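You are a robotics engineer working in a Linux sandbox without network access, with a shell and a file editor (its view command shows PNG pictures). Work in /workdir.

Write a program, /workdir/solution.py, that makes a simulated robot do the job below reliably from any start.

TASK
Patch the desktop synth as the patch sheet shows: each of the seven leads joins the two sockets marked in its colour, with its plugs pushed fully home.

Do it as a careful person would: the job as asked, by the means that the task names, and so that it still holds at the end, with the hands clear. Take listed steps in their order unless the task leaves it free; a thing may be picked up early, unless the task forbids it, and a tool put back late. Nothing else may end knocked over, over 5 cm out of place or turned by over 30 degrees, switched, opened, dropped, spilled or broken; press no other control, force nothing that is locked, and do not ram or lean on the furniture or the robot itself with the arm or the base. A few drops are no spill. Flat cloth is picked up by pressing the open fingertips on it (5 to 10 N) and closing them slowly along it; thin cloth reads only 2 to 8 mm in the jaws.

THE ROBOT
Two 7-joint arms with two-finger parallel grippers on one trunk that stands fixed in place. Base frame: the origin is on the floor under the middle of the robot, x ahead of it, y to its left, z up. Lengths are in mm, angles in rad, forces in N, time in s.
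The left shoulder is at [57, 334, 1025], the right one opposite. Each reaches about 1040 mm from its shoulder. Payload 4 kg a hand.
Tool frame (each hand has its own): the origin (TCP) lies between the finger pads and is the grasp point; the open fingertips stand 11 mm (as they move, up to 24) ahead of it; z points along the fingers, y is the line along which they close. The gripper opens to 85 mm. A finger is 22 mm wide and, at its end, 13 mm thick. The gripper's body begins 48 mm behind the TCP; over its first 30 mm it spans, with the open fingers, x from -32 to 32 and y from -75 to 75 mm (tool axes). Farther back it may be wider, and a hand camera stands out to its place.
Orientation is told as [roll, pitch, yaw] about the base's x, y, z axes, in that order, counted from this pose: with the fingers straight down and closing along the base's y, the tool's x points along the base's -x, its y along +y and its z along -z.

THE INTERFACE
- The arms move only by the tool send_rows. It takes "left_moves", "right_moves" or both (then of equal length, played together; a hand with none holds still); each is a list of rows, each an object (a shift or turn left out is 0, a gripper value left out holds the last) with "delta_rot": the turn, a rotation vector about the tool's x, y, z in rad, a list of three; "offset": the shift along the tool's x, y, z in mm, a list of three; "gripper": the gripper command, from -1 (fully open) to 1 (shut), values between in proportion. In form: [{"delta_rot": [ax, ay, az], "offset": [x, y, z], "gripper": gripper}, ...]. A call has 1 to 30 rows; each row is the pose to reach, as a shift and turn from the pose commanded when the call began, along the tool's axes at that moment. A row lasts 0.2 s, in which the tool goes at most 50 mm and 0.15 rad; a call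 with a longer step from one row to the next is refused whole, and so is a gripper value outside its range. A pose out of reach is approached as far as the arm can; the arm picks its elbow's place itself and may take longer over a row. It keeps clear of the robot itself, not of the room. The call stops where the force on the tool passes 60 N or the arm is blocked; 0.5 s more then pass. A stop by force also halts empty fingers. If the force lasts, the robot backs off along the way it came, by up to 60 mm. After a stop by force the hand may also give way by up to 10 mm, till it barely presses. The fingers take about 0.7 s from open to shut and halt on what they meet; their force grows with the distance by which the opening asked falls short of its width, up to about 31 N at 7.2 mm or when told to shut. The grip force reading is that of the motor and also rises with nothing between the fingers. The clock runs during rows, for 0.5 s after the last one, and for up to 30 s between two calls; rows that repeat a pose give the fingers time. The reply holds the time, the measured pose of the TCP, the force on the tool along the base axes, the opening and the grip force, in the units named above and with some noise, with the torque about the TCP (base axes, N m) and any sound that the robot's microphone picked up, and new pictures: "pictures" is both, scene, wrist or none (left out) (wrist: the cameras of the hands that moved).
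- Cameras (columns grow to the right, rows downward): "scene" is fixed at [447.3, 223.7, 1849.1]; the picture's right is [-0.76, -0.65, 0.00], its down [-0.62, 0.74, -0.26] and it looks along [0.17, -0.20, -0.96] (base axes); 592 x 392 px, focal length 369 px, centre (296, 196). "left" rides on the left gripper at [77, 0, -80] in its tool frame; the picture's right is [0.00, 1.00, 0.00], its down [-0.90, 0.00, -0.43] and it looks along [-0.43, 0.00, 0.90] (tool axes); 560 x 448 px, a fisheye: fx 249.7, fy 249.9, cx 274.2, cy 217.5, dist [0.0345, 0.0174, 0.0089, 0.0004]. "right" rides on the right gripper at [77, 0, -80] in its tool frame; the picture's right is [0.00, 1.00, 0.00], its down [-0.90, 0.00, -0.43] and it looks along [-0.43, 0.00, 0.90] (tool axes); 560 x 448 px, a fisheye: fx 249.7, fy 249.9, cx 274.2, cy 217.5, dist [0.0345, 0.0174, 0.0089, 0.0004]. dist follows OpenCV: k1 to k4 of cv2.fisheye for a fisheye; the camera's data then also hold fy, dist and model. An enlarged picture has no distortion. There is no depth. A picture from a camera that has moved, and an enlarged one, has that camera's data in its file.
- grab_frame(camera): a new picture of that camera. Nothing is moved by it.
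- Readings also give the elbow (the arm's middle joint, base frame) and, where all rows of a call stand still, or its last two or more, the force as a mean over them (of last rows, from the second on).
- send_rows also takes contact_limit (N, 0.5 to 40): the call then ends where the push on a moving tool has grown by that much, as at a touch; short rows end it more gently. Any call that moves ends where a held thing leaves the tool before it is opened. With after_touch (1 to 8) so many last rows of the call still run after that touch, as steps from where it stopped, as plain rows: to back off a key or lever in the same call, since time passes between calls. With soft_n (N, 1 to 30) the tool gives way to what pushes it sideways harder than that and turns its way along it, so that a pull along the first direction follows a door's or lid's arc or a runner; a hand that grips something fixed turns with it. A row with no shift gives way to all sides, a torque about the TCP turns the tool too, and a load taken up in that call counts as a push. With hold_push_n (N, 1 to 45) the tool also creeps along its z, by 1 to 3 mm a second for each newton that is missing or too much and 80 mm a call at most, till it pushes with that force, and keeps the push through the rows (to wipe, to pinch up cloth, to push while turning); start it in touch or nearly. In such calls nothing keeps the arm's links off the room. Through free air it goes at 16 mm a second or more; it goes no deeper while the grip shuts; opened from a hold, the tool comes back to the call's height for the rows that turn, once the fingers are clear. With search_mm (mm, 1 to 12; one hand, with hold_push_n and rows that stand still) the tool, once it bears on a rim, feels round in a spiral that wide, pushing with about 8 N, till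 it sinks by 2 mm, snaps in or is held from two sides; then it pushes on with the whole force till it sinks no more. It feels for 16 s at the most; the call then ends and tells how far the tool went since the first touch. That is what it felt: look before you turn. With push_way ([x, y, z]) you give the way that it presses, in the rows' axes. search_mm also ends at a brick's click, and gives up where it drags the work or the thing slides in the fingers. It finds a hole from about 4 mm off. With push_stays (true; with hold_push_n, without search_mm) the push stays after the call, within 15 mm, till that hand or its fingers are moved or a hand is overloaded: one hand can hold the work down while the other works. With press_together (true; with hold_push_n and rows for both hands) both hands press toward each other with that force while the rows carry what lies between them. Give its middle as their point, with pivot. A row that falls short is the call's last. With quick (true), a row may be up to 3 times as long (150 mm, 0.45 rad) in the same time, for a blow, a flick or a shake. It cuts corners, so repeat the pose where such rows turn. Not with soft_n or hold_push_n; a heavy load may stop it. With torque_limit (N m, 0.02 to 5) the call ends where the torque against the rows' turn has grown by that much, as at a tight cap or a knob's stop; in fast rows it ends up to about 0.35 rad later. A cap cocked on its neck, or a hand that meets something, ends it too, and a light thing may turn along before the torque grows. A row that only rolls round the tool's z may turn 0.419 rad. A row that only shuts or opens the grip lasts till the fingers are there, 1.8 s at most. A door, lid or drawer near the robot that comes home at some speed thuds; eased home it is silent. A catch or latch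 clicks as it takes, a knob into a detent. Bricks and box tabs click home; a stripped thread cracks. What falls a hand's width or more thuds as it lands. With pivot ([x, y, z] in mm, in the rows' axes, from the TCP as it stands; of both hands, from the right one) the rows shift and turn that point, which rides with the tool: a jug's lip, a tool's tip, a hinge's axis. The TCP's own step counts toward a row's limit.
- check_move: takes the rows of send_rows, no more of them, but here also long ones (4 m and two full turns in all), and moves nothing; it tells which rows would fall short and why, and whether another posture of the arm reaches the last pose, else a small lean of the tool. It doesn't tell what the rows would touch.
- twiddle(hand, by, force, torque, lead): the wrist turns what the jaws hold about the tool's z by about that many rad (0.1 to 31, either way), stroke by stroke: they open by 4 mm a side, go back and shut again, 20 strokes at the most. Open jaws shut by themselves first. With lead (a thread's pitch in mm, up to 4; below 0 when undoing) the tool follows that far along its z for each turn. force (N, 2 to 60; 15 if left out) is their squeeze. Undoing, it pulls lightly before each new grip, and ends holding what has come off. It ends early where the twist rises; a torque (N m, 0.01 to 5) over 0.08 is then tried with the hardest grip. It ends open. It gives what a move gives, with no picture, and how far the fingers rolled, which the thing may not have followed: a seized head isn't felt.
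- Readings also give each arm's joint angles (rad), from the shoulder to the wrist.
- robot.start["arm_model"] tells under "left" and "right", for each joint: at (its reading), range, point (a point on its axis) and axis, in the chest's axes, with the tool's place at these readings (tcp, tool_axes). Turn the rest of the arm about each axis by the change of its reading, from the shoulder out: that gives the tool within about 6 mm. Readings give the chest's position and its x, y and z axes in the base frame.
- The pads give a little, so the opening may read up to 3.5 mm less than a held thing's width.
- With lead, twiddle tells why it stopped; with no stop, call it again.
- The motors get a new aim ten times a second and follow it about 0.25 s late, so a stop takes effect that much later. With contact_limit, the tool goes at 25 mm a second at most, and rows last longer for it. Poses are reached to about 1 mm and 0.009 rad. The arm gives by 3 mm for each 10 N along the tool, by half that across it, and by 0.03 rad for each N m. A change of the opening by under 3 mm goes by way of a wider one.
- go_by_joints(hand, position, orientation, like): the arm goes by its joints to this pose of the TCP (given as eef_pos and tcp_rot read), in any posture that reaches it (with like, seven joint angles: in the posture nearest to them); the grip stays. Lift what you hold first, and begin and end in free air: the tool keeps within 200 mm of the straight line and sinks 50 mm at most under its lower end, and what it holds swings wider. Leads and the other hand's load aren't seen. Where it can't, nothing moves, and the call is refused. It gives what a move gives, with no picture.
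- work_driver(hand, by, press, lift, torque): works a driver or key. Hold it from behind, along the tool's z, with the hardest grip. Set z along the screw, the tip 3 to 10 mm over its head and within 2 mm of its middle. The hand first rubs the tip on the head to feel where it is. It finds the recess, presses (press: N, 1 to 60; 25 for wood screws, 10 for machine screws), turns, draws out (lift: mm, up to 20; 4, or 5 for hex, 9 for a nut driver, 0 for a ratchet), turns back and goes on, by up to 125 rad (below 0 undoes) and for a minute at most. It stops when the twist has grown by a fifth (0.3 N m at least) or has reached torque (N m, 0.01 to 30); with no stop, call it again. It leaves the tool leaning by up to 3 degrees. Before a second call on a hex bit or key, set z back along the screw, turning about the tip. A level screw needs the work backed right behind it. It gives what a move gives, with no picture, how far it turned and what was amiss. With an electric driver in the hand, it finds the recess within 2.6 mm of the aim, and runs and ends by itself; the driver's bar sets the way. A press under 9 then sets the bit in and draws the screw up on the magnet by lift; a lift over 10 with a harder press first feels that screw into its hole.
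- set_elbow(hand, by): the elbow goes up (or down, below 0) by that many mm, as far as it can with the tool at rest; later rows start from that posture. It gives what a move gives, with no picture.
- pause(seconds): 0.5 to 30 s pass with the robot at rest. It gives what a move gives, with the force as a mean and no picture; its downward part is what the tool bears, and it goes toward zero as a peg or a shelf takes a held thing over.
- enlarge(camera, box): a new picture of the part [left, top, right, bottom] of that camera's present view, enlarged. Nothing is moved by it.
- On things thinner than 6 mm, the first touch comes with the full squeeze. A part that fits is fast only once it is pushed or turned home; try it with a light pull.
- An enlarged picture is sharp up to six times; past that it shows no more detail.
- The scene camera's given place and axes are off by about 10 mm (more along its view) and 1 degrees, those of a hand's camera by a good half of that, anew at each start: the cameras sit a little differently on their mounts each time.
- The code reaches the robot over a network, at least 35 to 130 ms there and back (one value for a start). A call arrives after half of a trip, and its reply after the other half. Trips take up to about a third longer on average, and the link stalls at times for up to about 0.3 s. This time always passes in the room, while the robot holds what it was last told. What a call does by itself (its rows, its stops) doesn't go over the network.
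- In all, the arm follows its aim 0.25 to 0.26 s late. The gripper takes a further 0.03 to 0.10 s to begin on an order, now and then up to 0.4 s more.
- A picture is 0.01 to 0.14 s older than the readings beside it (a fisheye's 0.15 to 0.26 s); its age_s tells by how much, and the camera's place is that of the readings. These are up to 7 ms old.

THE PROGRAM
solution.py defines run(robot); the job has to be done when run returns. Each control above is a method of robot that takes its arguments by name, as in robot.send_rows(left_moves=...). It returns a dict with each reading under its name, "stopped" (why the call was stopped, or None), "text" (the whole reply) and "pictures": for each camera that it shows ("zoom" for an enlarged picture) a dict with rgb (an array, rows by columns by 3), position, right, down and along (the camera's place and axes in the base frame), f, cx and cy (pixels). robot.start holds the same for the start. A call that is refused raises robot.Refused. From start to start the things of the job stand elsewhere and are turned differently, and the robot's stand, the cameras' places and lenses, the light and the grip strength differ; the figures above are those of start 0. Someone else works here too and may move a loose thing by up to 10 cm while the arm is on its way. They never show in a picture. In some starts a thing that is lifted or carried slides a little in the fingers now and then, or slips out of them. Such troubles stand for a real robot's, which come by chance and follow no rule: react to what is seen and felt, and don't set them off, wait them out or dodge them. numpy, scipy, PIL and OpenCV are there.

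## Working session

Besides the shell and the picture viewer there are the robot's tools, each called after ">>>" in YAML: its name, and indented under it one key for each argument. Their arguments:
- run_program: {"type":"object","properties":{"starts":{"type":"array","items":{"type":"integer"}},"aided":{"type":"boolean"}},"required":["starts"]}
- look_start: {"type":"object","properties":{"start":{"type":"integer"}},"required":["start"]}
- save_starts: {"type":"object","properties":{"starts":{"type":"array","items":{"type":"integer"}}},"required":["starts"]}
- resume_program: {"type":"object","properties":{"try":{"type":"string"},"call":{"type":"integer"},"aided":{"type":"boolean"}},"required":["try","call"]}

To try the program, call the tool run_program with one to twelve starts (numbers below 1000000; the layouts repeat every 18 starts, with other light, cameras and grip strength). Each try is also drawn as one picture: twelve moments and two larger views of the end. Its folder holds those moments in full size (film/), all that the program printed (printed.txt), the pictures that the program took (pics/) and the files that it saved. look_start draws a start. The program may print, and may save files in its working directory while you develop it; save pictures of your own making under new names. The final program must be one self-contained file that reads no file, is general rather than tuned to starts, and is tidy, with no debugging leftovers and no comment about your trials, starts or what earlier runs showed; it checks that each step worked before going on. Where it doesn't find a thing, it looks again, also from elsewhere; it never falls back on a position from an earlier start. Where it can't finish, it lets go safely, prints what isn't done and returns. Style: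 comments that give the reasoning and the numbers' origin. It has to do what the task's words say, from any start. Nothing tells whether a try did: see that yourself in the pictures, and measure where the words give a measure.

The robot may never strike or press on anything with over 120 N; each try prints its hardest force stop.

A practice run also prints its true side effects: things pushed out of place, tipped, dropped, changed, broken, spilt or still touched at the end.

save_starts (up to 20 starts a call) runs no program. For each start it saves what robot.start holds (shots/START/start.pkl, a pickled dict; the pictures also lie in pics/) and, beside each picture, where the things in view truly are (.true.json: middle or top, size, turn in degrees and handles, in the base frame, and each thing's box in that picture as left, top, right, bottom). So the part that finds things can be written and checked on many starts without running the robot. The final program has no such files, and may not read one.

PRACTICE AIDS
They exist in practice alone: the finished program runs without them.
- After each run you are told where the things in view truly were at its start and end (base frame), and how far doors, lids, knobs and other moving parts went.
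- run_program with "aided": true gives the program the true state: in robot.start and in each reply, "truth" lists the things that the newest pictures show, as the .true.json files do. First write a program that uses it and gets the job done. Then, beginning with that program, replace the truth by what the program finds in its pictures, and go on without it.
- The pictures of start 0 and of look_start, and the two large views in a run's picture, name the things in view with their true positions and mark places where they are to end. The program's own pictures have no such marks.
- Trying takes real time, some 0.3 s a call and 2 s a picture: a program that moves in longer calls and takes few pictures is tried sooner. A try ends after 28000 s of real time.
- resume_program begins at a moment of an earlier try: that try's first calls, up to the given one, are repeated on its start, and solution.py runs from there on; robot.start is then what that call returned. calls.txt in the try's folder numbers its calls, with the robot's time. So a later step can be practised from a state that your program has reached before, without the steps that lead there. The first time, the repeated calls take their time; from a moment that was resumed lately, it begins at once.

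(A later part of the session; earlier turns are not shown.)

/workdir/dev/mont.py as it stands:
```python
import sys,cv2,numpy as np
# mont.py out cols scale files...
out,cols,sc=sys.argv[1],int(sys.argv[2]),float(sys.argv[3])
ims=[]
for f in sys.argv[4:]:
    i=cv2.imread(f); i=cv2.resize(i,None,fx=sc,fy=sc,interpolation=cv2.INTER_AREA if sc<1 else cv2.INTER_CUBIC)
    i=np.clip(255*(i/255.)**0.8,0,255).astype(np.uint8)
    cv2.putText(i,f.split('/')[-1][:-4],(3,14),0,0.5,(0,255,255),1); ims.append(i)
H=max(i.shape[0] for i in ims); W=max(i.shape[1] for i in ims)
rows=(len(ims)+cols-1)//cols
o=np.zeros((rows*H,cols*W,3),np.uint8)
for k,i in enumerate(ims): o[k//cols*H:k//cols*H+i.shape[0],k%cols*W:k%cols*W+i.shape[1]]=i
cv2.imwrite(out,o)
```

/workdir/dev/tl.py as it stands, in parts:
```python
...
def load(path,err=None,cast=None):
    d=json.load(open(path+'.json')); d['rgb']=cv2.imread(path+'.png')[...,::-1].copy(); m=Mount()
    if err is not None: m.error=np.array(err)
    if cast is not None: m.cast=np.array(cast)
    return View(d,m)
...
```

View /workdir/v/a.png

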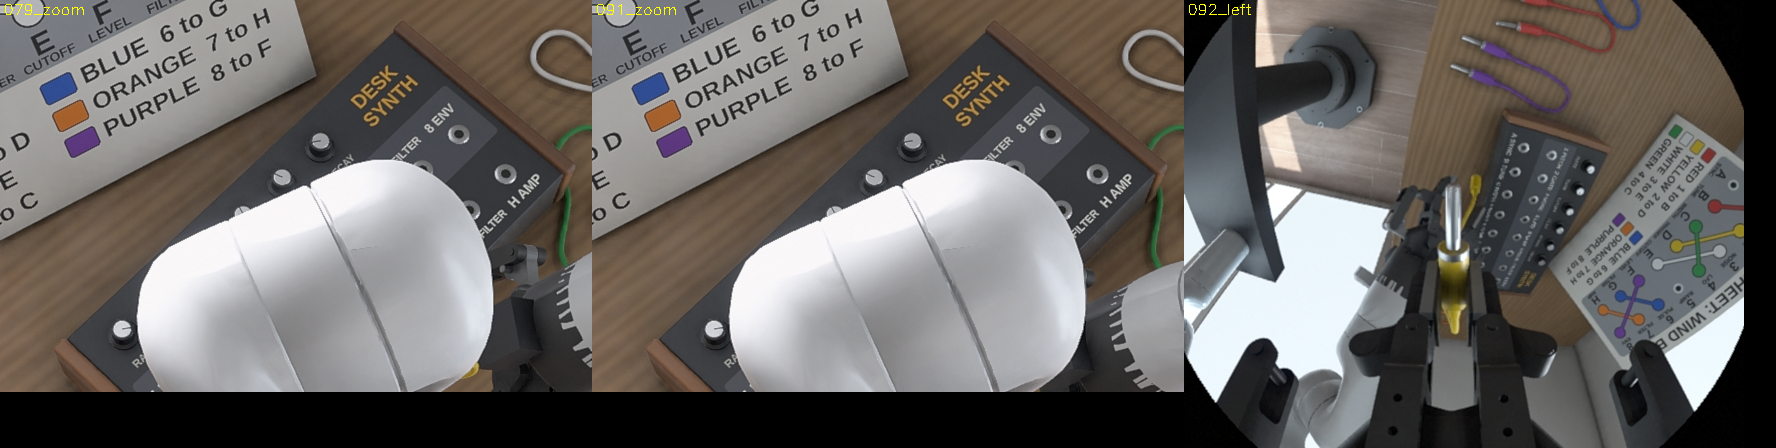

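```bash
cd /workdir; grep -n "" runs/008_start12/log.txt | sed -n '/LEAD yellow/,/#131/p' | sed 's/ q\[[^]]*\] e\[[^]]*\]//g' | grep -v grasp | cut -c1-260 | sed -n '22,140p'
```

```text
86:#55 send_rows t=118.0  | l [586.3, 82.9, 858.9] F[-0.8, 0.1, 0.7] w84.5
87:#56 send_rows t=119.2  | l [564.4, 108.6, 906.8] F[-1.0, 1.3, -0.1] w84.5
88:#57 go_by_joints t=121.3  | l [555.7, 114.0, 928.5] F[-0.5, -0.3, 0.4] w84.5
89:#58 pause t=123.4 {'seconds': 1.5}
90:#59 enlarge t= {'camera': 'left', 'box': [172, 54, 379, 305]}
91:  hanging left [602.9, 62.4, 798.5] [([607.3, 36.1, 815.4], [0.009, 0.025, -1.0], 0.93, 0.97)]
92:#60 send_rows t=125.5  | l [580.4, 65.1, 872.1] F[-0.6, 0.2, 0.9] w55.9
93:#61 enlarge t= {'camera': 'left', 'box': [219, 140, 322, 334]}
94:  hanging left [607.3, 36.1, 815.4] [([597.4, 38.6, 812.6], [-0.002, -0.009, -1.0], 1.0, 0.73)]
95:#62 send_rows t=127.1  | l [585.0, 54.1, 859.0] F[-0.2, 0.4, 0.4] w55.9
96:#63 enlarge t= {'camera': 'left', 'box': [210, 129, 330, 349]}
97:  hanging left [597.4, 38.6, 812.6] [([602.0, 32.9, 815.2], [0.223, -0.255, -0.941], 1.0, 0.67)]
98:#64 send_rows t=129.0  | l [590.0, 47.1, 851.3] F[-0.2, 0.4, -0.5] w55.9
99:#65 send_rows t=130.4  | l [589.7, 46.9, 851.1] F[0.4, -1.3, 0.4] w13.4
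100:#66 send_rows t=133.2  | l [598.6, 69.9, 963.5] F[-0.3, -0.3, 0.5] w13.4 | r [584.9, -64.5, 963.3] F[0.8, 0.2, 0.6] w13.3
101:#67 send_rows t=135.2  | l [661.2, 145.8, 943.8] F[-0.2, 0.4, 0.4] w13.4 | r [674.5, 19.9, 941.0] F[0.4, 0.2, -0.9] w13.3
102:#68 send_rows t=136.9  | r [672.1, 18.7, 884.3] F[-0.9, -0.3, 0.2] w13.3
103:#69 enlarge t= {'camera': 'right', 'box': [201, 99, 354, 342]}
104:  in hand right [12.5, -0.0, 37.8] [0.502, -0.0, 0.865] -> [([14.9, -0.7, 38.7], [0.469, 0.005, 0.883], 0.85), ([14.9, -0.7, 38.7], [0.468, 0.005, 0.884], 0.85)] [-0.043, -0.025, -0.009, -0.025, 0.159, 0.041, -0.027, 0.013, -0.026, -0.328, -0.032, -0.02, 0
105:#70 enlarge t= {'camera': 'left', 'box': [152, 201, 222, 314]}
106:  rings [[-0.031, 0.361], [0.003, 0.082], [-0.137, 0.055], [-0.101, 0.482], [-0.19, 0.171], [-0.248, -0.069]]
107:#71 send_rows t=138.9  | r [675.3, 21.2, 867.0] F[-0.2, 0.0, -0.2] w13.3
108:#72 send_rows t=139.7  | r [675.3, 22.7, 868.0] F[-0.3, -0.2, -0.8] w13.3
109:#73 send_rows t=140.5  | r [674.4, 22.1, 868.2] F[-1.0, -0.4, 0.2] w13.3
110:#74 send_rows t=141.8 {'contact_limit': 7} | r [677.0, 23.1, 854.1] F[4.6, 1.6, 2.3] w13.3
111:  entered [2.5, 1.7, 19.5] [4.6, 1.6, 2.3]
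112:#75 send_rows t=144.8 {'hold_push_n': 24, 'push_way': [0.48293202409169633, 0.004378270978144527, 0.8756468984984409]} | r [676.7, 22.6, 845.2] F[-7.4, -4.7, 24.0] w13.3
113:  pushed right yellow [2.3, 1.4, 10.6] [-7.4, -4.7, 24.0] aim [-0.121, 0.124, 0.0] heading 45
114:#76 send_rows t=146.7  | r [676.2, 22.1, 845.2] F[0.4, 0.6, 1.1] w28.2
115:#77 send_rows t=149.1 {'contact_limit': 8} | r [659.8, 6.8, 864.9] F[-0.5, -0.1, -1.2] w28.2
116:#78 enlarge t= {'camera': 'right', 'box': [241, 141, 323, 306]}
117:  seated? yellow [0.2, -0.1, 11.1] [0.1, -0.3, 11.7] 1.0 0.76
118:#79 send_rows t=151.7  | r [633.3, -19.4, 969.3] F[-0.2, 0.1, -0.6] w28.2
119:#80 go_by_joints t=155.3  | r [480.1, -268.6, 1060.1] F[-0.2, -0.5, -0.6] w28.2
120:#81 send_rows t=157.1  | l [727.4, 103.9, 938.0] F[0.7, 0.2, -1.1] w14.0
121:#82 send_rows t=158.6  | l [729.2, 102.8, 885.8] F[0.0, -0.2, -0.7] w14.0
122:#83 enlarge t= {'camera': 'left', 'box': [199, 107, 353, 355]}
123:  in hand left [7.9, -0.0, 39.7] [0.324, -0.0, 0.946] -> [([8.3, 0.8, 37.9], [0.265, -0.001, 0.964], 0.74), ([8.4, 0.8, 37.7], [0.253, -0.0, 0.967], 0.73)] [-0.014, 0.414, -0.035, 0.326, -0.237, -0.259, 0.235, 0.033, 0.109, 0.011, 0.009, -0.062, 0.006, -0.
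124:  rings [[-0.122, 0.241], [-0.029, -0.09], [0.001, -0.419], [-0.484, -0.006], [-0.494, -0.396]]
125:#84 send_rows t=160.8  | l [729.6, 100.3, 866.5] F[-0.8, -0.5, 0.4] w14.0
126:#85 send_rows t=161.6  | l [730.7, 101.4, 864.7] F[-0.2, 0.6, -0.2] w14.0
127:#86 send_rows t=162.4  | l [731.2, 101.1, 865.2] F[-0.4, 0.4, -0.1] w14.0
128:#87 send_rows t=163.9 {'contact_limit': 7} | l [730.5, 100.6, 858.3] F[-0.8, 0.6, 0.9] w13.5 stopped in row 1 (left hand): the force on the tool changed by as much as was asked; the commanded pose now lies on the row's line, as far along as the tool got
129:  entered [-0.1, 0.0, 26.0] [-0.8, 0.6, 0.9]
130:#88 send_rows t=181.2 {'hold_push_n': 15, 'push_way': [0.2619092681495244, -0.0009650923400325723, 0.96509201833512], 'search_mm': 5} | l [736.9, 95.8, 850.1] F[-0.6, 0.8, 0.6] w13.5 the left tool went since the first touch: [6.4, -4.7, -8.2] stopped in ro
131:#89 send_rows t=184.2 {'hold_push_n': 24, 'push_way': [0.20943782636787733, -0.029330258974467283, 0.9773819789595007]} | l [742.2, 91.9, 821.6] F[1.9, -2.3, 16.9] w13.5
132:  pushed left yellow [11.5, -6.8, -10.7] [1.9, -2.3, 16.9] aim [-0.106, -0.103, 0.0] heading -41
133:#90 send_rows t=186.1  | l [742.1, 92.3, 821.8] F[-0.5, 0.2, -0.5] w28.4
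134:#91 send_rows t=188.5 {'contact_limit': 8} | l [728.5, 100.2, 847.8] F[-0.2, -0.9, 0.5] w28.4
135:#92 enlarge t= {'camera': 'left', 'box': [220, 156, 330, 342]}
136:  seated? yellow [0.0, -1.0, -3.2] [0.1, 1.8, -5.1] 0.19 0.48
137:#93 send_rows t=191.7  | l [718.6, 107.0, 959.5] F[-0.4, 0.1, -0.1] w28.4
138:LEAD white {'left': 2, 'right': 12} {'left': (34, np.float64(-43.76107616426546)), 'right': (34, np.float64(42.40642356057191))} t 191.7
139:#94 go_by_joints t=195.4  | l [479.9, 271.1, 1059.5] F[-0.1, 0.1, 0.5] w28.4
140:#95 send_rows t=196.8  | r [480.2, -268.7, 1060.4] F[0.3, 0.4, 0.1] w85.1
141:#96 go_by_joints t=200.4  | r [707.8, -323.8, 921.6] F[0.1, 0.1, 0.6] w85.1
142:#97 enlarge t= {'camera': 'right', 'box': [158, 12, 420, 266]}
147:#98 go_by_joints t=203.8  | r [686.1, -348.1, 843.6] F[-0.3, 0.7, -0.3] w85.1
148:#99 send_rows t=205.0  | r [686.1, -348.1, 843.7] F[0.3, 0.6, 0.3] w36.3
149:#100 enlarge t= {'camera': 'right', 'box': [191, 129, 355, 281]}
150:#101 send_rows t=206.8  | r [687.9, -348.2, 784.4] F[-0.5, -0.3, -0.1] w36.3
151:#102 send_rows t=208.3 {'contact_limit': 8} | r [687.5, -348.6, 764.2] F[-0.3, 0.7, 0.3] w36.3
152:#103 send_rows t=209.5  | r [687.5, -348.5, 764.4] F[-0.1, 1.3, -0.5] w13.8
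153:#104 send_rows t=211.5  | r [688.2, -347.3, 873.4] F[-0.3, -0.3, 0.1] w13.8
154:#105 send_rows t=215.4  | r [558.0, -351.7, 1067.7] F[0.9, -0.4, -0.3] w14.0
155:#106 send_rows t=219.0  | r [578.7, -52.4, 1069.0] F[-0.3, -0.3, -1.3] w14.0
156:#107 send_rows t=220.4  | l [479.9, 271.3, 1059.3] F[-0.5, 0.9, -0.3] w85.2
157:#108 go_by_joints t=224.6  | l [555.4, 77.4, 927.8] F[0.4, -0.1, -0.1] w85.2
158:#109 pause t=226.7 {'seconds': 1.5}
159:#110 enlarge t= {'camera': 'left', 'box': [174, 53, 380, 304]}
160:  hanging left [599.0, 22.6, 798.5] [([586.4, 31.6, 798.2], [-0.013, -0.111, -0.994], 0.8, 0.75), ([548.2, -85.1, 864.6], [0.267, 0.312, -0.912], 0.52, 0.43), ([602.0, 85.7, 841.8], [-0.248, -0.114, -0.962], 0.5, 0.41)]
161:#111 send_rows t=229.5  | l [561.6, 65.1, 854.5] F[-0.4, 0.4, 0.6] w56.2
162:#112 enlarge t= {'camera': 'left', 'box': [224, 146, 328, 334]}
163:  hanging left [586.4, 31.6, 798.2] [([587.7, 30.6, 799.3], [-0.083, -0.039, -0.996], 0.67, 0.86), ([542.0, 45.4, 831.6], [0.197, -0.011, -0.98], 0.53, 0.29), ([592.9, 54.1, 808.3], [-0.027, -0.498, -0.867], 0.5, 0.35)]
164:#113 send_rows t=232.3  | l [584.5, 37.4, 838.8] F[0.1, -0.8, 0.1] w56.2
165:#114 send_rows t=233.8  | l [584.6, 37.6, 839.1] F[-0.3, 1.0, 1.1] w13.6
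166:#115 send_rows t=237.2  | l [578.2, 100.7, 1032.2] F[-0.3, 0.5, -0.6] w13.6 | r [587.3, 1.1, 859.2] F[1.0, 0.6, 0.9] w13.7
167:#116 send_rows t=238.6  | r [587.3, 1.0, 858.8] F[-0.9, -0.3, 0.4] w85.3
168:#117 send_rows t=239.8  | r [566.7, -28.2, 906.7] F[0.4, -0.2, -1.0] w85.3
169:#118 go_by_joints t=241.7  | r [559.1, -35.6, 928.2] F[0.2, 0.0, 0.3] w85.3
170:#119 pause t=243.8 {'seconds': 1.5}
171:#120 enlarge t= {'camera': 'right', 'box': [177, 60, 372, 301]}
172:  hanging right [599.0, 22.6, 798.5] [([599.4, 38.0, 793.9], [-0.092, 0.049, -0.995], 1.0, 0.75), ([715.8, 16.4, 846.3], [-0.488, 0.286, -0.825], 0.56, 0.67), ([641.3, -69.9, 879.1], [-0.347, -0.681, -0.645], 0.45, 0.43)]
173:#121 send_rows t=246.3  | r [579.9, 4.1, 849.1] F[0.8, -0.3, 0.0] w56.4
174:#122 enlarge t= {'camera': 'right', 'box': [231, 147, 330, 331]}
175:  hanging right [599.4, 38.0, 793.9] [([599.2, 39.8, 792.1], [-0.046, 0.117, -0.992], 1.0, 0.74), ([620.0, 11.9, 803.0], [-0.555, 0.025, -0.831], 0.4, 0.3)]
176:#123 send_rows t=248.3  | r [595.0, 27.7, 830.0] F[0.7, -0.1, 0.2] w56.4
177:#124 send_rows t=249.1  | r [596.5, 29.5, 830.1] F[-0.4, 0.1, 0.6] w56.4
178:#125 send_rows t=250.3  | r [595.8, 29.8, 829.7] F[-0.3, -0.5, -0.2] w13.8
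179:#126 send_rows t=252.7  | l [604.1, 141.7, 962.8] F[-0.2, 0.8, -0.3] w13.6 | r [592.1, 8.0, 962.2] F[-0.2, 0.0, -0.2] w13.8
180:#127 send_rows t=254.3  | l [654.8, 108.9, 943.6] F[0.3, 1.0, 0.5] w13.6 | r [670.2, -20.6, 940.4] F[0.6, 0.5, 0.1] w13.8
181:#128 send_rows t=255.9  | r [669.7, -20.1, 883.8] F[-0.4, 0.3, 0.8] w13.8
182:#129 enlarge t= {'camera': 'right', 'box': [200, 93, 358, 341]}
183:  in hand right [14.6, 0.0, 36.1] [0.547, 0.0, 0.837] -> [([14.5, -0.9, 38.9], [0.655, -0.004, 0.756], 0.61), ([12.6, -0.9, 37.3], [0.329, 0.004, 0.944], 0.67)] [-0.801, 0.363, 0.024, -0.107, -0.044, -0.134, -0.049, -0.5, -0.084, -0.268, -0.008, 0.016, 0.0
184:#130 enlarge t= {'camera': 'left', 'box': [157, 169, 234, 283]}
185:  rings [[0.059, -0.708], [-0.123, -0.355], [-0.253, -0.197], [-0.02, -0.357], [-0.053, -0.323]]
186:#131 send_rows t=257.9  | r [674.4, -14.6, 866.4] F[0.3, 0.3, -0.6] w13.8
```

```bash
cd /workdir; P=runs/008_start12/pics; python dev/mont.py v/a.png 5 0.68 $P/086*g $P/087*g $P/096*g $P/102*g $P/113*g $P/156*g $P/157*g $P/165*g $P/220*g $P/221*g $P/230*g $P/171*g $P/179*g $P/235*g $P/243*g
```

```text
(no output)
```

View /workdir/v/a.png

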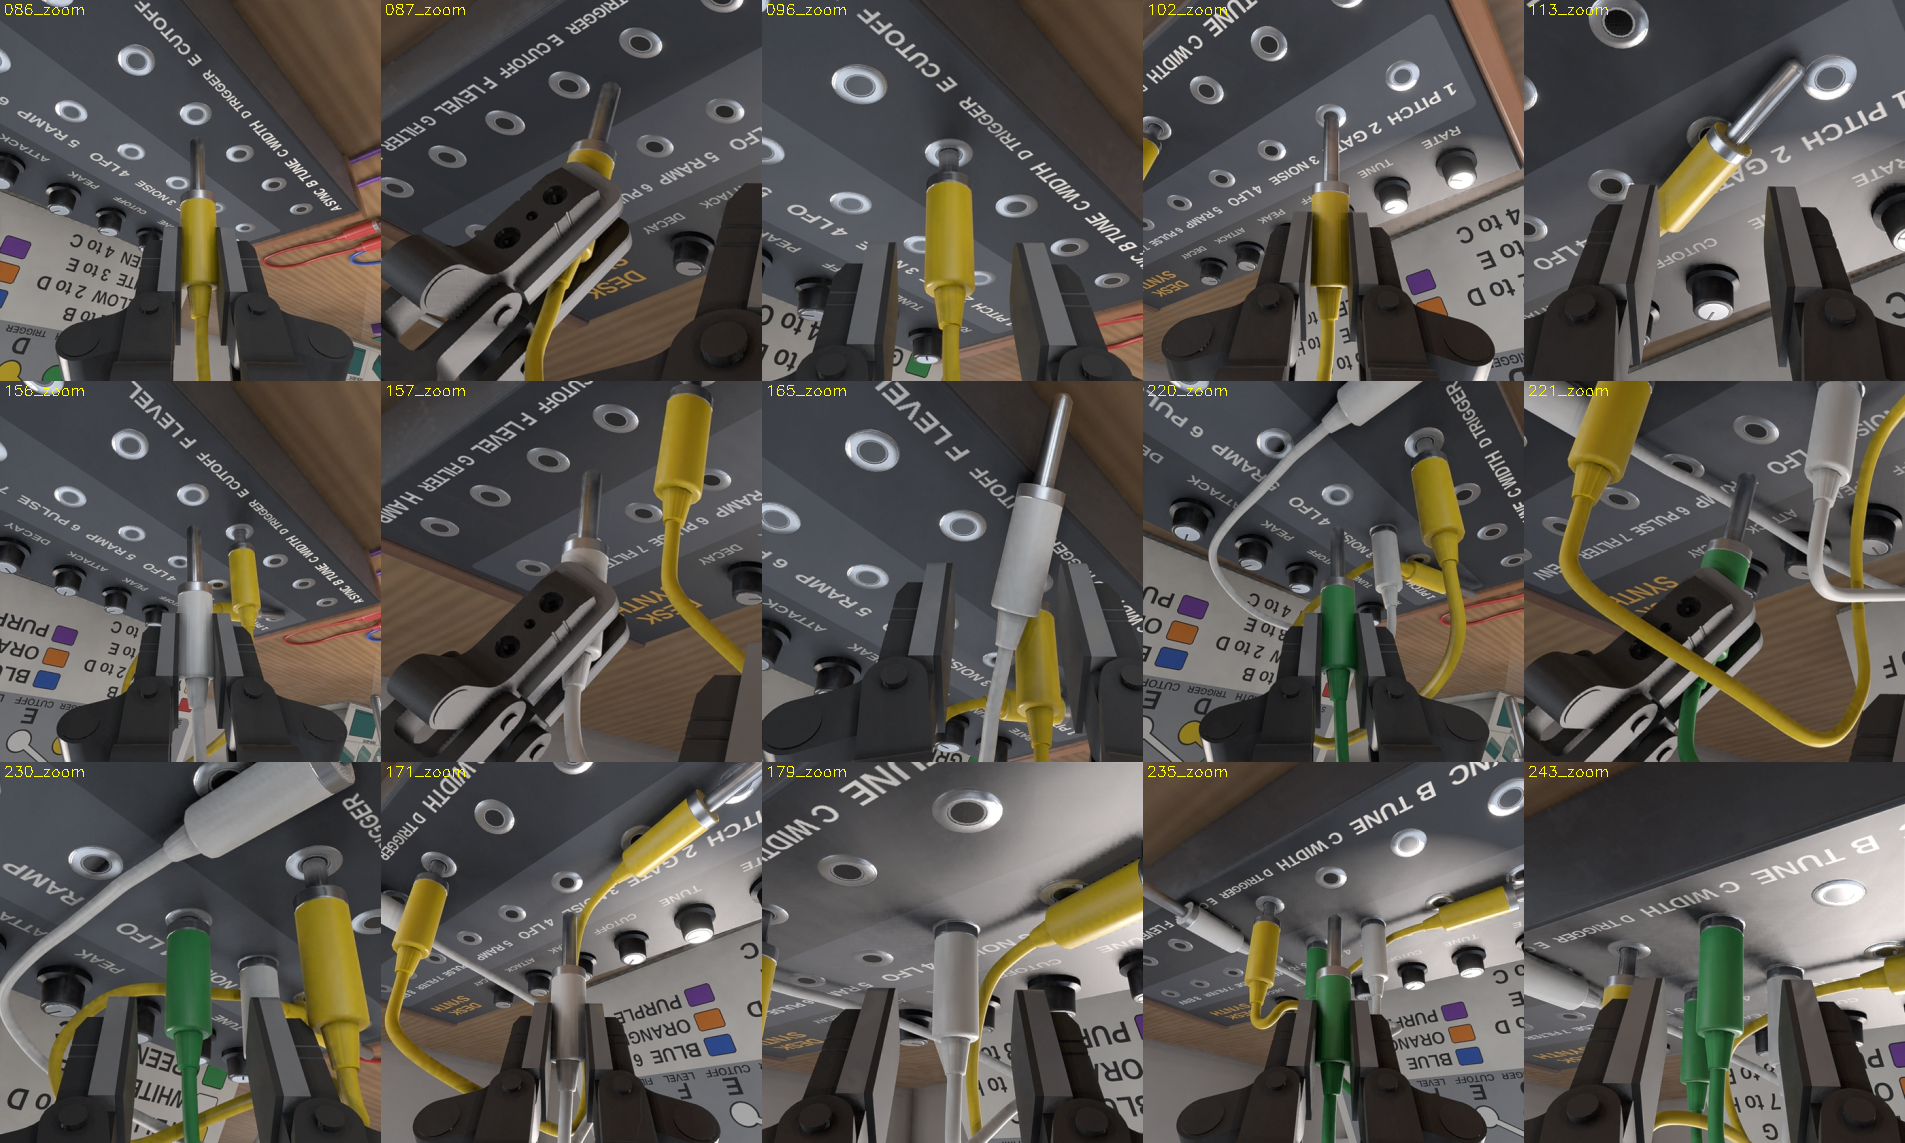

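```bash
cd /workdir; sed 's/ q\[[^]]*\] e\[[^]]*\]//g' runs/006_start0/log.txt | grep -n -B8 -A5 "snap" | cut -c1-230; python dev/mont.py v/a.png 2 1.3 runs/008_start12/pics/032*g runs/008_start12/pics/268*g
```

```text
93-#71 send_rows t=117.9 {'contact_limit': 12} | l [726.7, 48.0, 853.1] F[-3.9, -1.1, 3.5] w13.6
94-   depth [-0.115, -0.367, 19.287] [-3.9, -1.1, 3.5] [-0.09, 0.21, 0.0]
95-#72 send_rows t=118.7 {'contact_limit': 12} | l [726.9, 47.9, 847.3] F[-3.6, -2.5, 1.7] w13.6
96-   depth [0.085, -0.467, 13.487] [-3.6, -2.5, 1.7] [-0.11, 0.26, -0.01]
97-#73 send_rows t=119.6 {'contact_limit': 12} | l [726.9, 48.1, 846.3] F[-5.5, -2.2, 6.1] w13.6
98-   depth [0.085, -0.267, 12.487] [-5.5, -2.2, 6.1] [-0.11, 0.27, -0.04]
99-#74 send_rows t=120.5 {'contact_limit': 12} | l [726.8, 47.8, 844.7] F[-6.1, -1.2, 10.9] w13.6
100-   depth [-0.015, -0.567, 10.887] [-6.1, -1.2, 10.9] [-0.11, 0.29, -0.05]
101:#75 send_rows t=121.6 {'contact_limit': 12} | l [727.1, 47.9, 836.0] F[-7.5, -1.8, 11.5] w13.6 heard: snap
102-   depth [0.285, -0.467, 2.187] [-7.5, -1.8, 11.5] [-0.15, 0.21, -0.04]
103-#76 send_rows t=122.5 {'contact_limit': 12} | l [727.5, 47.8, 834.4] F[-7.8, -1.5, 14.6] w13.6
104-   depth [0.685, -0.567, 0.587] [-7.8, -1.5, 14.6] [-0.18, 0.11, -0.05]
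105-#77 send_rows t=123.3 {'contact_limit': 12} | l [727.2, 47.9, 834.3] F[-9.8, -0.2, 23.0] w13.6
106-   depth [0.385, -0.467, 0.487] [-9.8, -0.2, 23.0] [-0.1, 0.15, -0.05]
```

View /workdir/v/a.png

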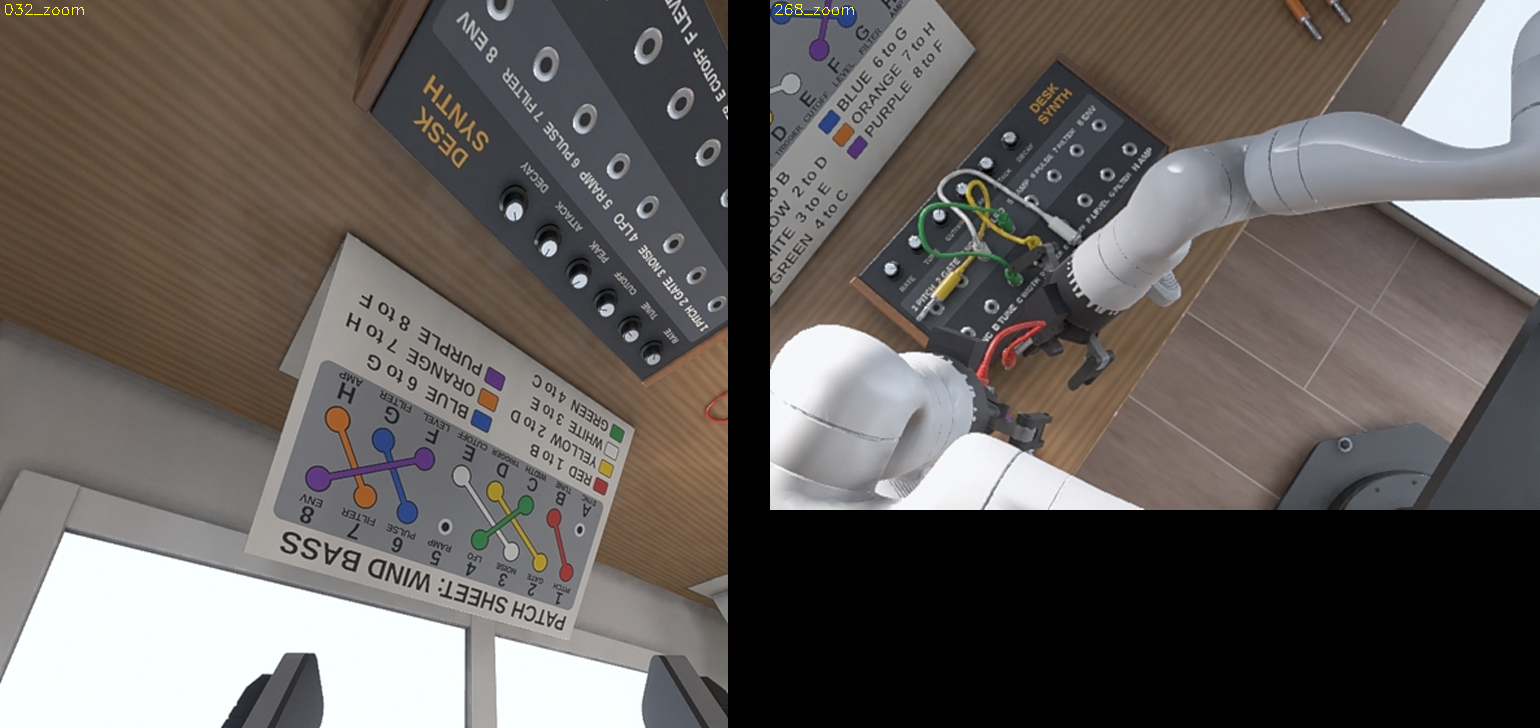

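```bash
cd /workdir; python - <<'E'
import pickle
C=pickle.load(open('runs/008_start12/calls.pkl','rb'))
print({k:v for k,v in C[204][3].items() if k in('heard','sound','stopped')}, list(C[204][3].keys()))
print(C[204][3]['text'])
E
cat > solution.py <<'E'
import numpy as np
from scipy.spatial.transform import Rotation
L=open('log.txt','w')
def run(robot):
    R=Rotation.from_euler('xyz',robot.start['left_tcp_rot']).as_matrix()@np.diag([-1.,1,-1])
    def go(tag,d,n=2,g=None,**o):
        rows=[{'offset':(R.T@np.array(d,float)*min(1,(k+1)/n)).tolist()} for k in range(n+2)]
        if g is not None:
            for r in rows: r['gripper']=g
        r=robot.send_rows(left_moves=rows,**o)
        print(tag,r['time'],r['left_eef_pos'],r['left_wrist_force'],r['left_torque'],r['left_width'],r['stopped'],[l for l in r['text'].split('\n') if 'heard' in l],file=L); L.flush()
        return r
    go('close',[0,0,0],g=1)
    for k in range(10): go('pull',[0,0,1.5])
    go('back',[0,0,0])
    for k in range(3): go('soft',[0,0,-7],n=4,soft_n=2)
    go('up',[0,0,20],n=6)
    try: go('soft+hold',[0,0,0],n=12,soft_n=2,hold_push_n=26,push_way=(R.T@[0,0,-1.]).tolist())
    except robot.Refused as e: print(e,file=L)
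    go('hold',[0,0,0],n=8,hold_push_n=26,push_way=(R.T@[0,0,-1.]).tolist())
    go('relax',[0,0,5])
    robot.enlarge(camera='scene',box=[150,60,450,300])
    for k in range(7): go('side',[0,3,0])
    robot.enlarge(camera='scene',box=[150,60,450,300])
E
```

```text
{'stopped': None, 'heard': 'snap'} ['stopped', 'text', 'time', 'left_eef_pos', 'left_tcp_rot', 'left_wrist_force', 'left_mean force', 'left_torque', 'left_width', 'left_grasp_force', 'left_joint angles', 'left_elbow', 'right_eef_pos', 'right_tcp_rot', 'right_wrist_force', 'right_mean force', 'right_torque', 'right_width', 'right_grasp_force', 'right_joint angles', 'right_elbow', "left joints allow a turn about the tool's z of", 'chest position', 'chest axes', 'heard']
time: 398.6
left_eef_pos: [675.1, 69.8, 832.0]
left_tcp_rot: [-0.009, -0.639, -0.651]
left_wrist_force: [-4.4, -0.6, 23.3]
left_mean force: [-1.99, -0.75, 16.23]
left_torque: [0.02, 0.1, 0.03]
left_width: 13.5
left_grasp_force: 44.0
left_joint angles: [0.431, 0.782, 0.208, 1.693, -1.431, 0.349, -1.506]
left_elbow: [333.0, 214.2, 1325.8]
right_eef_pos: [479.9, -268.5, 1060.4]
right_tcp_rot: [-0.002, -0.346, 0.679]
right_wrist_force: [0.6, -0.3, -0.3]
right_mean force: [-0.03, -0.15, 0.0]
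right_torque: [0.05, 0.03, 0.01]
right_width: 28.4
right_grasp_force: 0.1
right_joint angles: [1.203, 0.374, 1.644, 1.808, -0.717, 1.265, -1.857]
right_elbow: [131.1, -184.4, 1414.5]
left joints allow a turn about the tool's z of: [6.283, -1.571]
chest position: [-0.7, -0.0, 1024.9]
chest axes: [[1.0, 0.0, 0.0006], [0.0, 1.0, 0.0001], [-0.0006, -0.0001, 1.0]]
heard: snap
```

>>> resume_program:
  try: "008_start12"
  call: 206

```text
start 12: the program ran to its end; ended at 441 s after 28 calls; force stops 0; side effects: synth green lead b is still touched; synth green lead is still touched; picture: runs/010_start12/film.png
truly, at the start (base frame, mm): red synth lead middle [788.0, 336.0, 743.0]; red synth plug middle [692.0, 309.0, 747.0], turned -107.0 degrees; red synth plug middle [689.0, 353.0, 747.0], turned 107.0 degrees; yellow synth lead middle [562.0, -44.0, 743.0]; yellow synth plug middle [555.0, 55.0, 747.0], turned 156.0 degrees; yellow synth plug middle [599.0, 49.0, 747.0], turned 50.0 degrees; white synth lead middle [776.0, -339.0, 743.0]; white synth plug middle [676.0, -346.0, 747.0], turned -121.0 degrees; white synth plug middle [683.0, -302.0, 747.0], turned 119.0 degrees; green synth lead middle [666.0, -230.0, 743.0]; green synth plug middle [573.0, -267.0, 747.0], turned -103.0 degrees; green synth plug middle [566.0, -224.0, 747.0], turned 138.0 degrees; blue synth lead middle [701.0, 410.0, 743.0]; blue synth plug middle [601.0, 417.0, 747.0], turned -127.0 degrees; blue synth plug middle [614.0, 459.0, 747.0], turned 91.0 degrees; orange synth lead middle [678.0, -474.0, 743.0]
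truly, at the end (base frame, mm): red synth lead middle [788.0, 336.0, 743.0]; red synth plug middle [692.0, 309.0, 747.0], turned -107.0 degrees; red synth plug middle [689.0, 353.0, 747.0], turned 107.0 degrees; yellow synth lead middle [726.0, 45.0, 822.0]; yellow synth plug middle [738.0, 142.0, 805.0], turned -26.0 degrees; yellow synth plug middle [678.0, 24.0, 803.0], turned 106.0 degrees; white synth lead middle [779.0, 26.0, 833.0]; white synth plug middle [694.0, -21.0, 802.0], turned 92.0 degrees; white synth plug middle [728.0, 60.0, 807.0], turned -71.0 degrees; green synth lead middle [722.0, 78.0, 894.0]; green synth plug middle [724.0, 20.0, 814.0], turned 108.0 degrees; green synth plug middle [669.0, 80.0, 832.0], turned -20.0 degrees; blue synth lead middle [701.0, 410.0, 743.0]; blue synth plug middle [601.0, 417.0, 747.0], turned -127.0 degrees; blue synth plug middle [614.0, 459.0, 747.0], turned 91.0 degrees; orange synth lead middle [678.0, -474.0, 743.0]
```

```bash
cd /workdir; cut -c1-250 runs/010_start12/log.txt;  python dev/mont.py v/a.png 2 1.3 runs/010_start12/pics/*zoom.png; ls runs/010_start12/pics
```

```text
close 400.4 [675.1, 70.5, 861.9] [0.0, -1.0, 0.9] [-0.03, -0.01, -0.02] 13.5 None []
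pull 401.8 [675.3, 70.9, 861.5] [-4.4, 2.1, 23.5] [0.03, 0.24, -0.03] 13.5 None []
pull 403.2 [675.4, 70.9, 861.6] [-3.8, 0.6, 19.7] [0.01, 0.2, 0.0] 13.5 None []
pull 404.6 [675.4, 70.9, 861.6] [-1.7, 0.9, 19.1] [-0.01, 0.16, -0.01] 13.5 None []
pull 406.1 [675.3, 70.6, 861.8] [-3.5, 0.6, 15.6] [0.05, 0.18, -0.03] 13.5 None []
pull 407.5 [675.3, 70.7, 861.8] [-2.1, 0.4, 14.4] [-0.04, 0.13, -0.01] 13.5 None []
pull 408.9 [675.3, 70.7, 861.8] [-0.6, -0.8, 12.0] [-0.08, 0.03, 0.02] 13.5 None []
pull 410.3 [675.4, 70.7, 861.9] [-1.2, -0.1, 10.9] [-0.01, 0.05, 0.0] 13.5 None []
pull 411.7 [675.4, 70.6, 861.9] [0.9, -1.1, 8.5] [-0.07, -0.06, -0.01] 13.5 None []
pull 413.1 [675.4, 70.6, 861.9] [1.1, -1.4, 6.1] [-0.04, -0.12, 0.0] 13.5 None []
pull 414.5 [675.4, 70.6, 862.0] [1.8, -1.6, 4.0] [-0.09, -0.14, -0.03] 13.5 None []
back 415.9 [675.3, 70.6, 862.0] [2.3, -1.8, 4.2] [-0.09, -0.15, 0.01] 13.5 None []
soft 417.8 [675.2, 70.7, 862.0] [1.5, -2.2, 5.2] [-0.09, -0.11, 0.01] 13.5 None []
soft 419.6 [675.0, 70.7, 862.0] [2.3, -0.8, 4.8] [-0.11, -0.21, 0.0] 13.5 None []
soft 421.4 [675.0, 70.7, 862.0] [2.3, -1.2, 4.5] [-0.12, -0.17, -0.02] 13.5 None []
up 423.6 [672.7, 71.0, 877.0] [0.0, -0.3, -0.3] [0.01, 0.03, 0.0] 13.5 None []
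soft+hold 427.0 [672.5, 71.0, 861.4] [-1.1, -0.6, 25.6] [-0.06, 0.05, -0.02] 13.5 None []
hold 429.6 [672.5, 71.0, 861.3] [-1.1, 0.5, 26.7] [-0.04, 0.05, 0.03] 13.5 None []
relax 431.0 [672.6, 71.0, 861.4] [0.6, -0.6, 18.5] [-0.07, -0.06, -0.02] 13.5 None []
side 432.5 [672.6, 71.4, 861.4] [2.1, -3.2, 18.5] [-0.23, -0.07, -0.04] 13.5 None []
side 433.9 [672.1, 72.3, 861.4] [2.0, -3.9, 18.3] [-0.44, -0.16, -0.01] 13.5 None []
side 435.4 [671.1, 74.2, 861.1] [-0.4, -6.5, 17.9] [-0.51, -0.08, 0.01] 13.5 None []
side 436.8 [670.3, 75.6, 861.2] [-0.9, -7.2, 17.9] [-0.55, -0.05, -0.03] 13.5 None []
side 438.2 [668.5, 77.8, 860.3] [-4.0, -7.6, 18.5] [-0.6, 0.12, -0.08] 13.5 None []
side 439.6 [666.9, 79.8, 860.0] [-5.8, -7.0, 18.8] [-0.66, 0.24, -0.09] 13.5 None []
side 441.0 [667.3, 82.2, 859.6] [-4.5, -7.4, 16.9] [-0.71, 0.14, -0.11] 13.5 None []
263_zoom.json
263_zoom.png
271_zoom.json
271_zoom.png
```

```bash
cd /workdir
P=runs/008_start12/pics; python dev/mont.py v/a.png 3 0.9 $P/074*g $P/076*g $P/078*g $P/134*g $P/137*g $P/148*g; ls runs/008_start12/film
```

```text
00_0s.png
01_27s.png
02_61s.png
03_84s.png
04_106s.png
05_137s.png
06_164s.png
07_215s.png
08_253s.png
09_308s.png
10_381s.png
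11_440s.png
```

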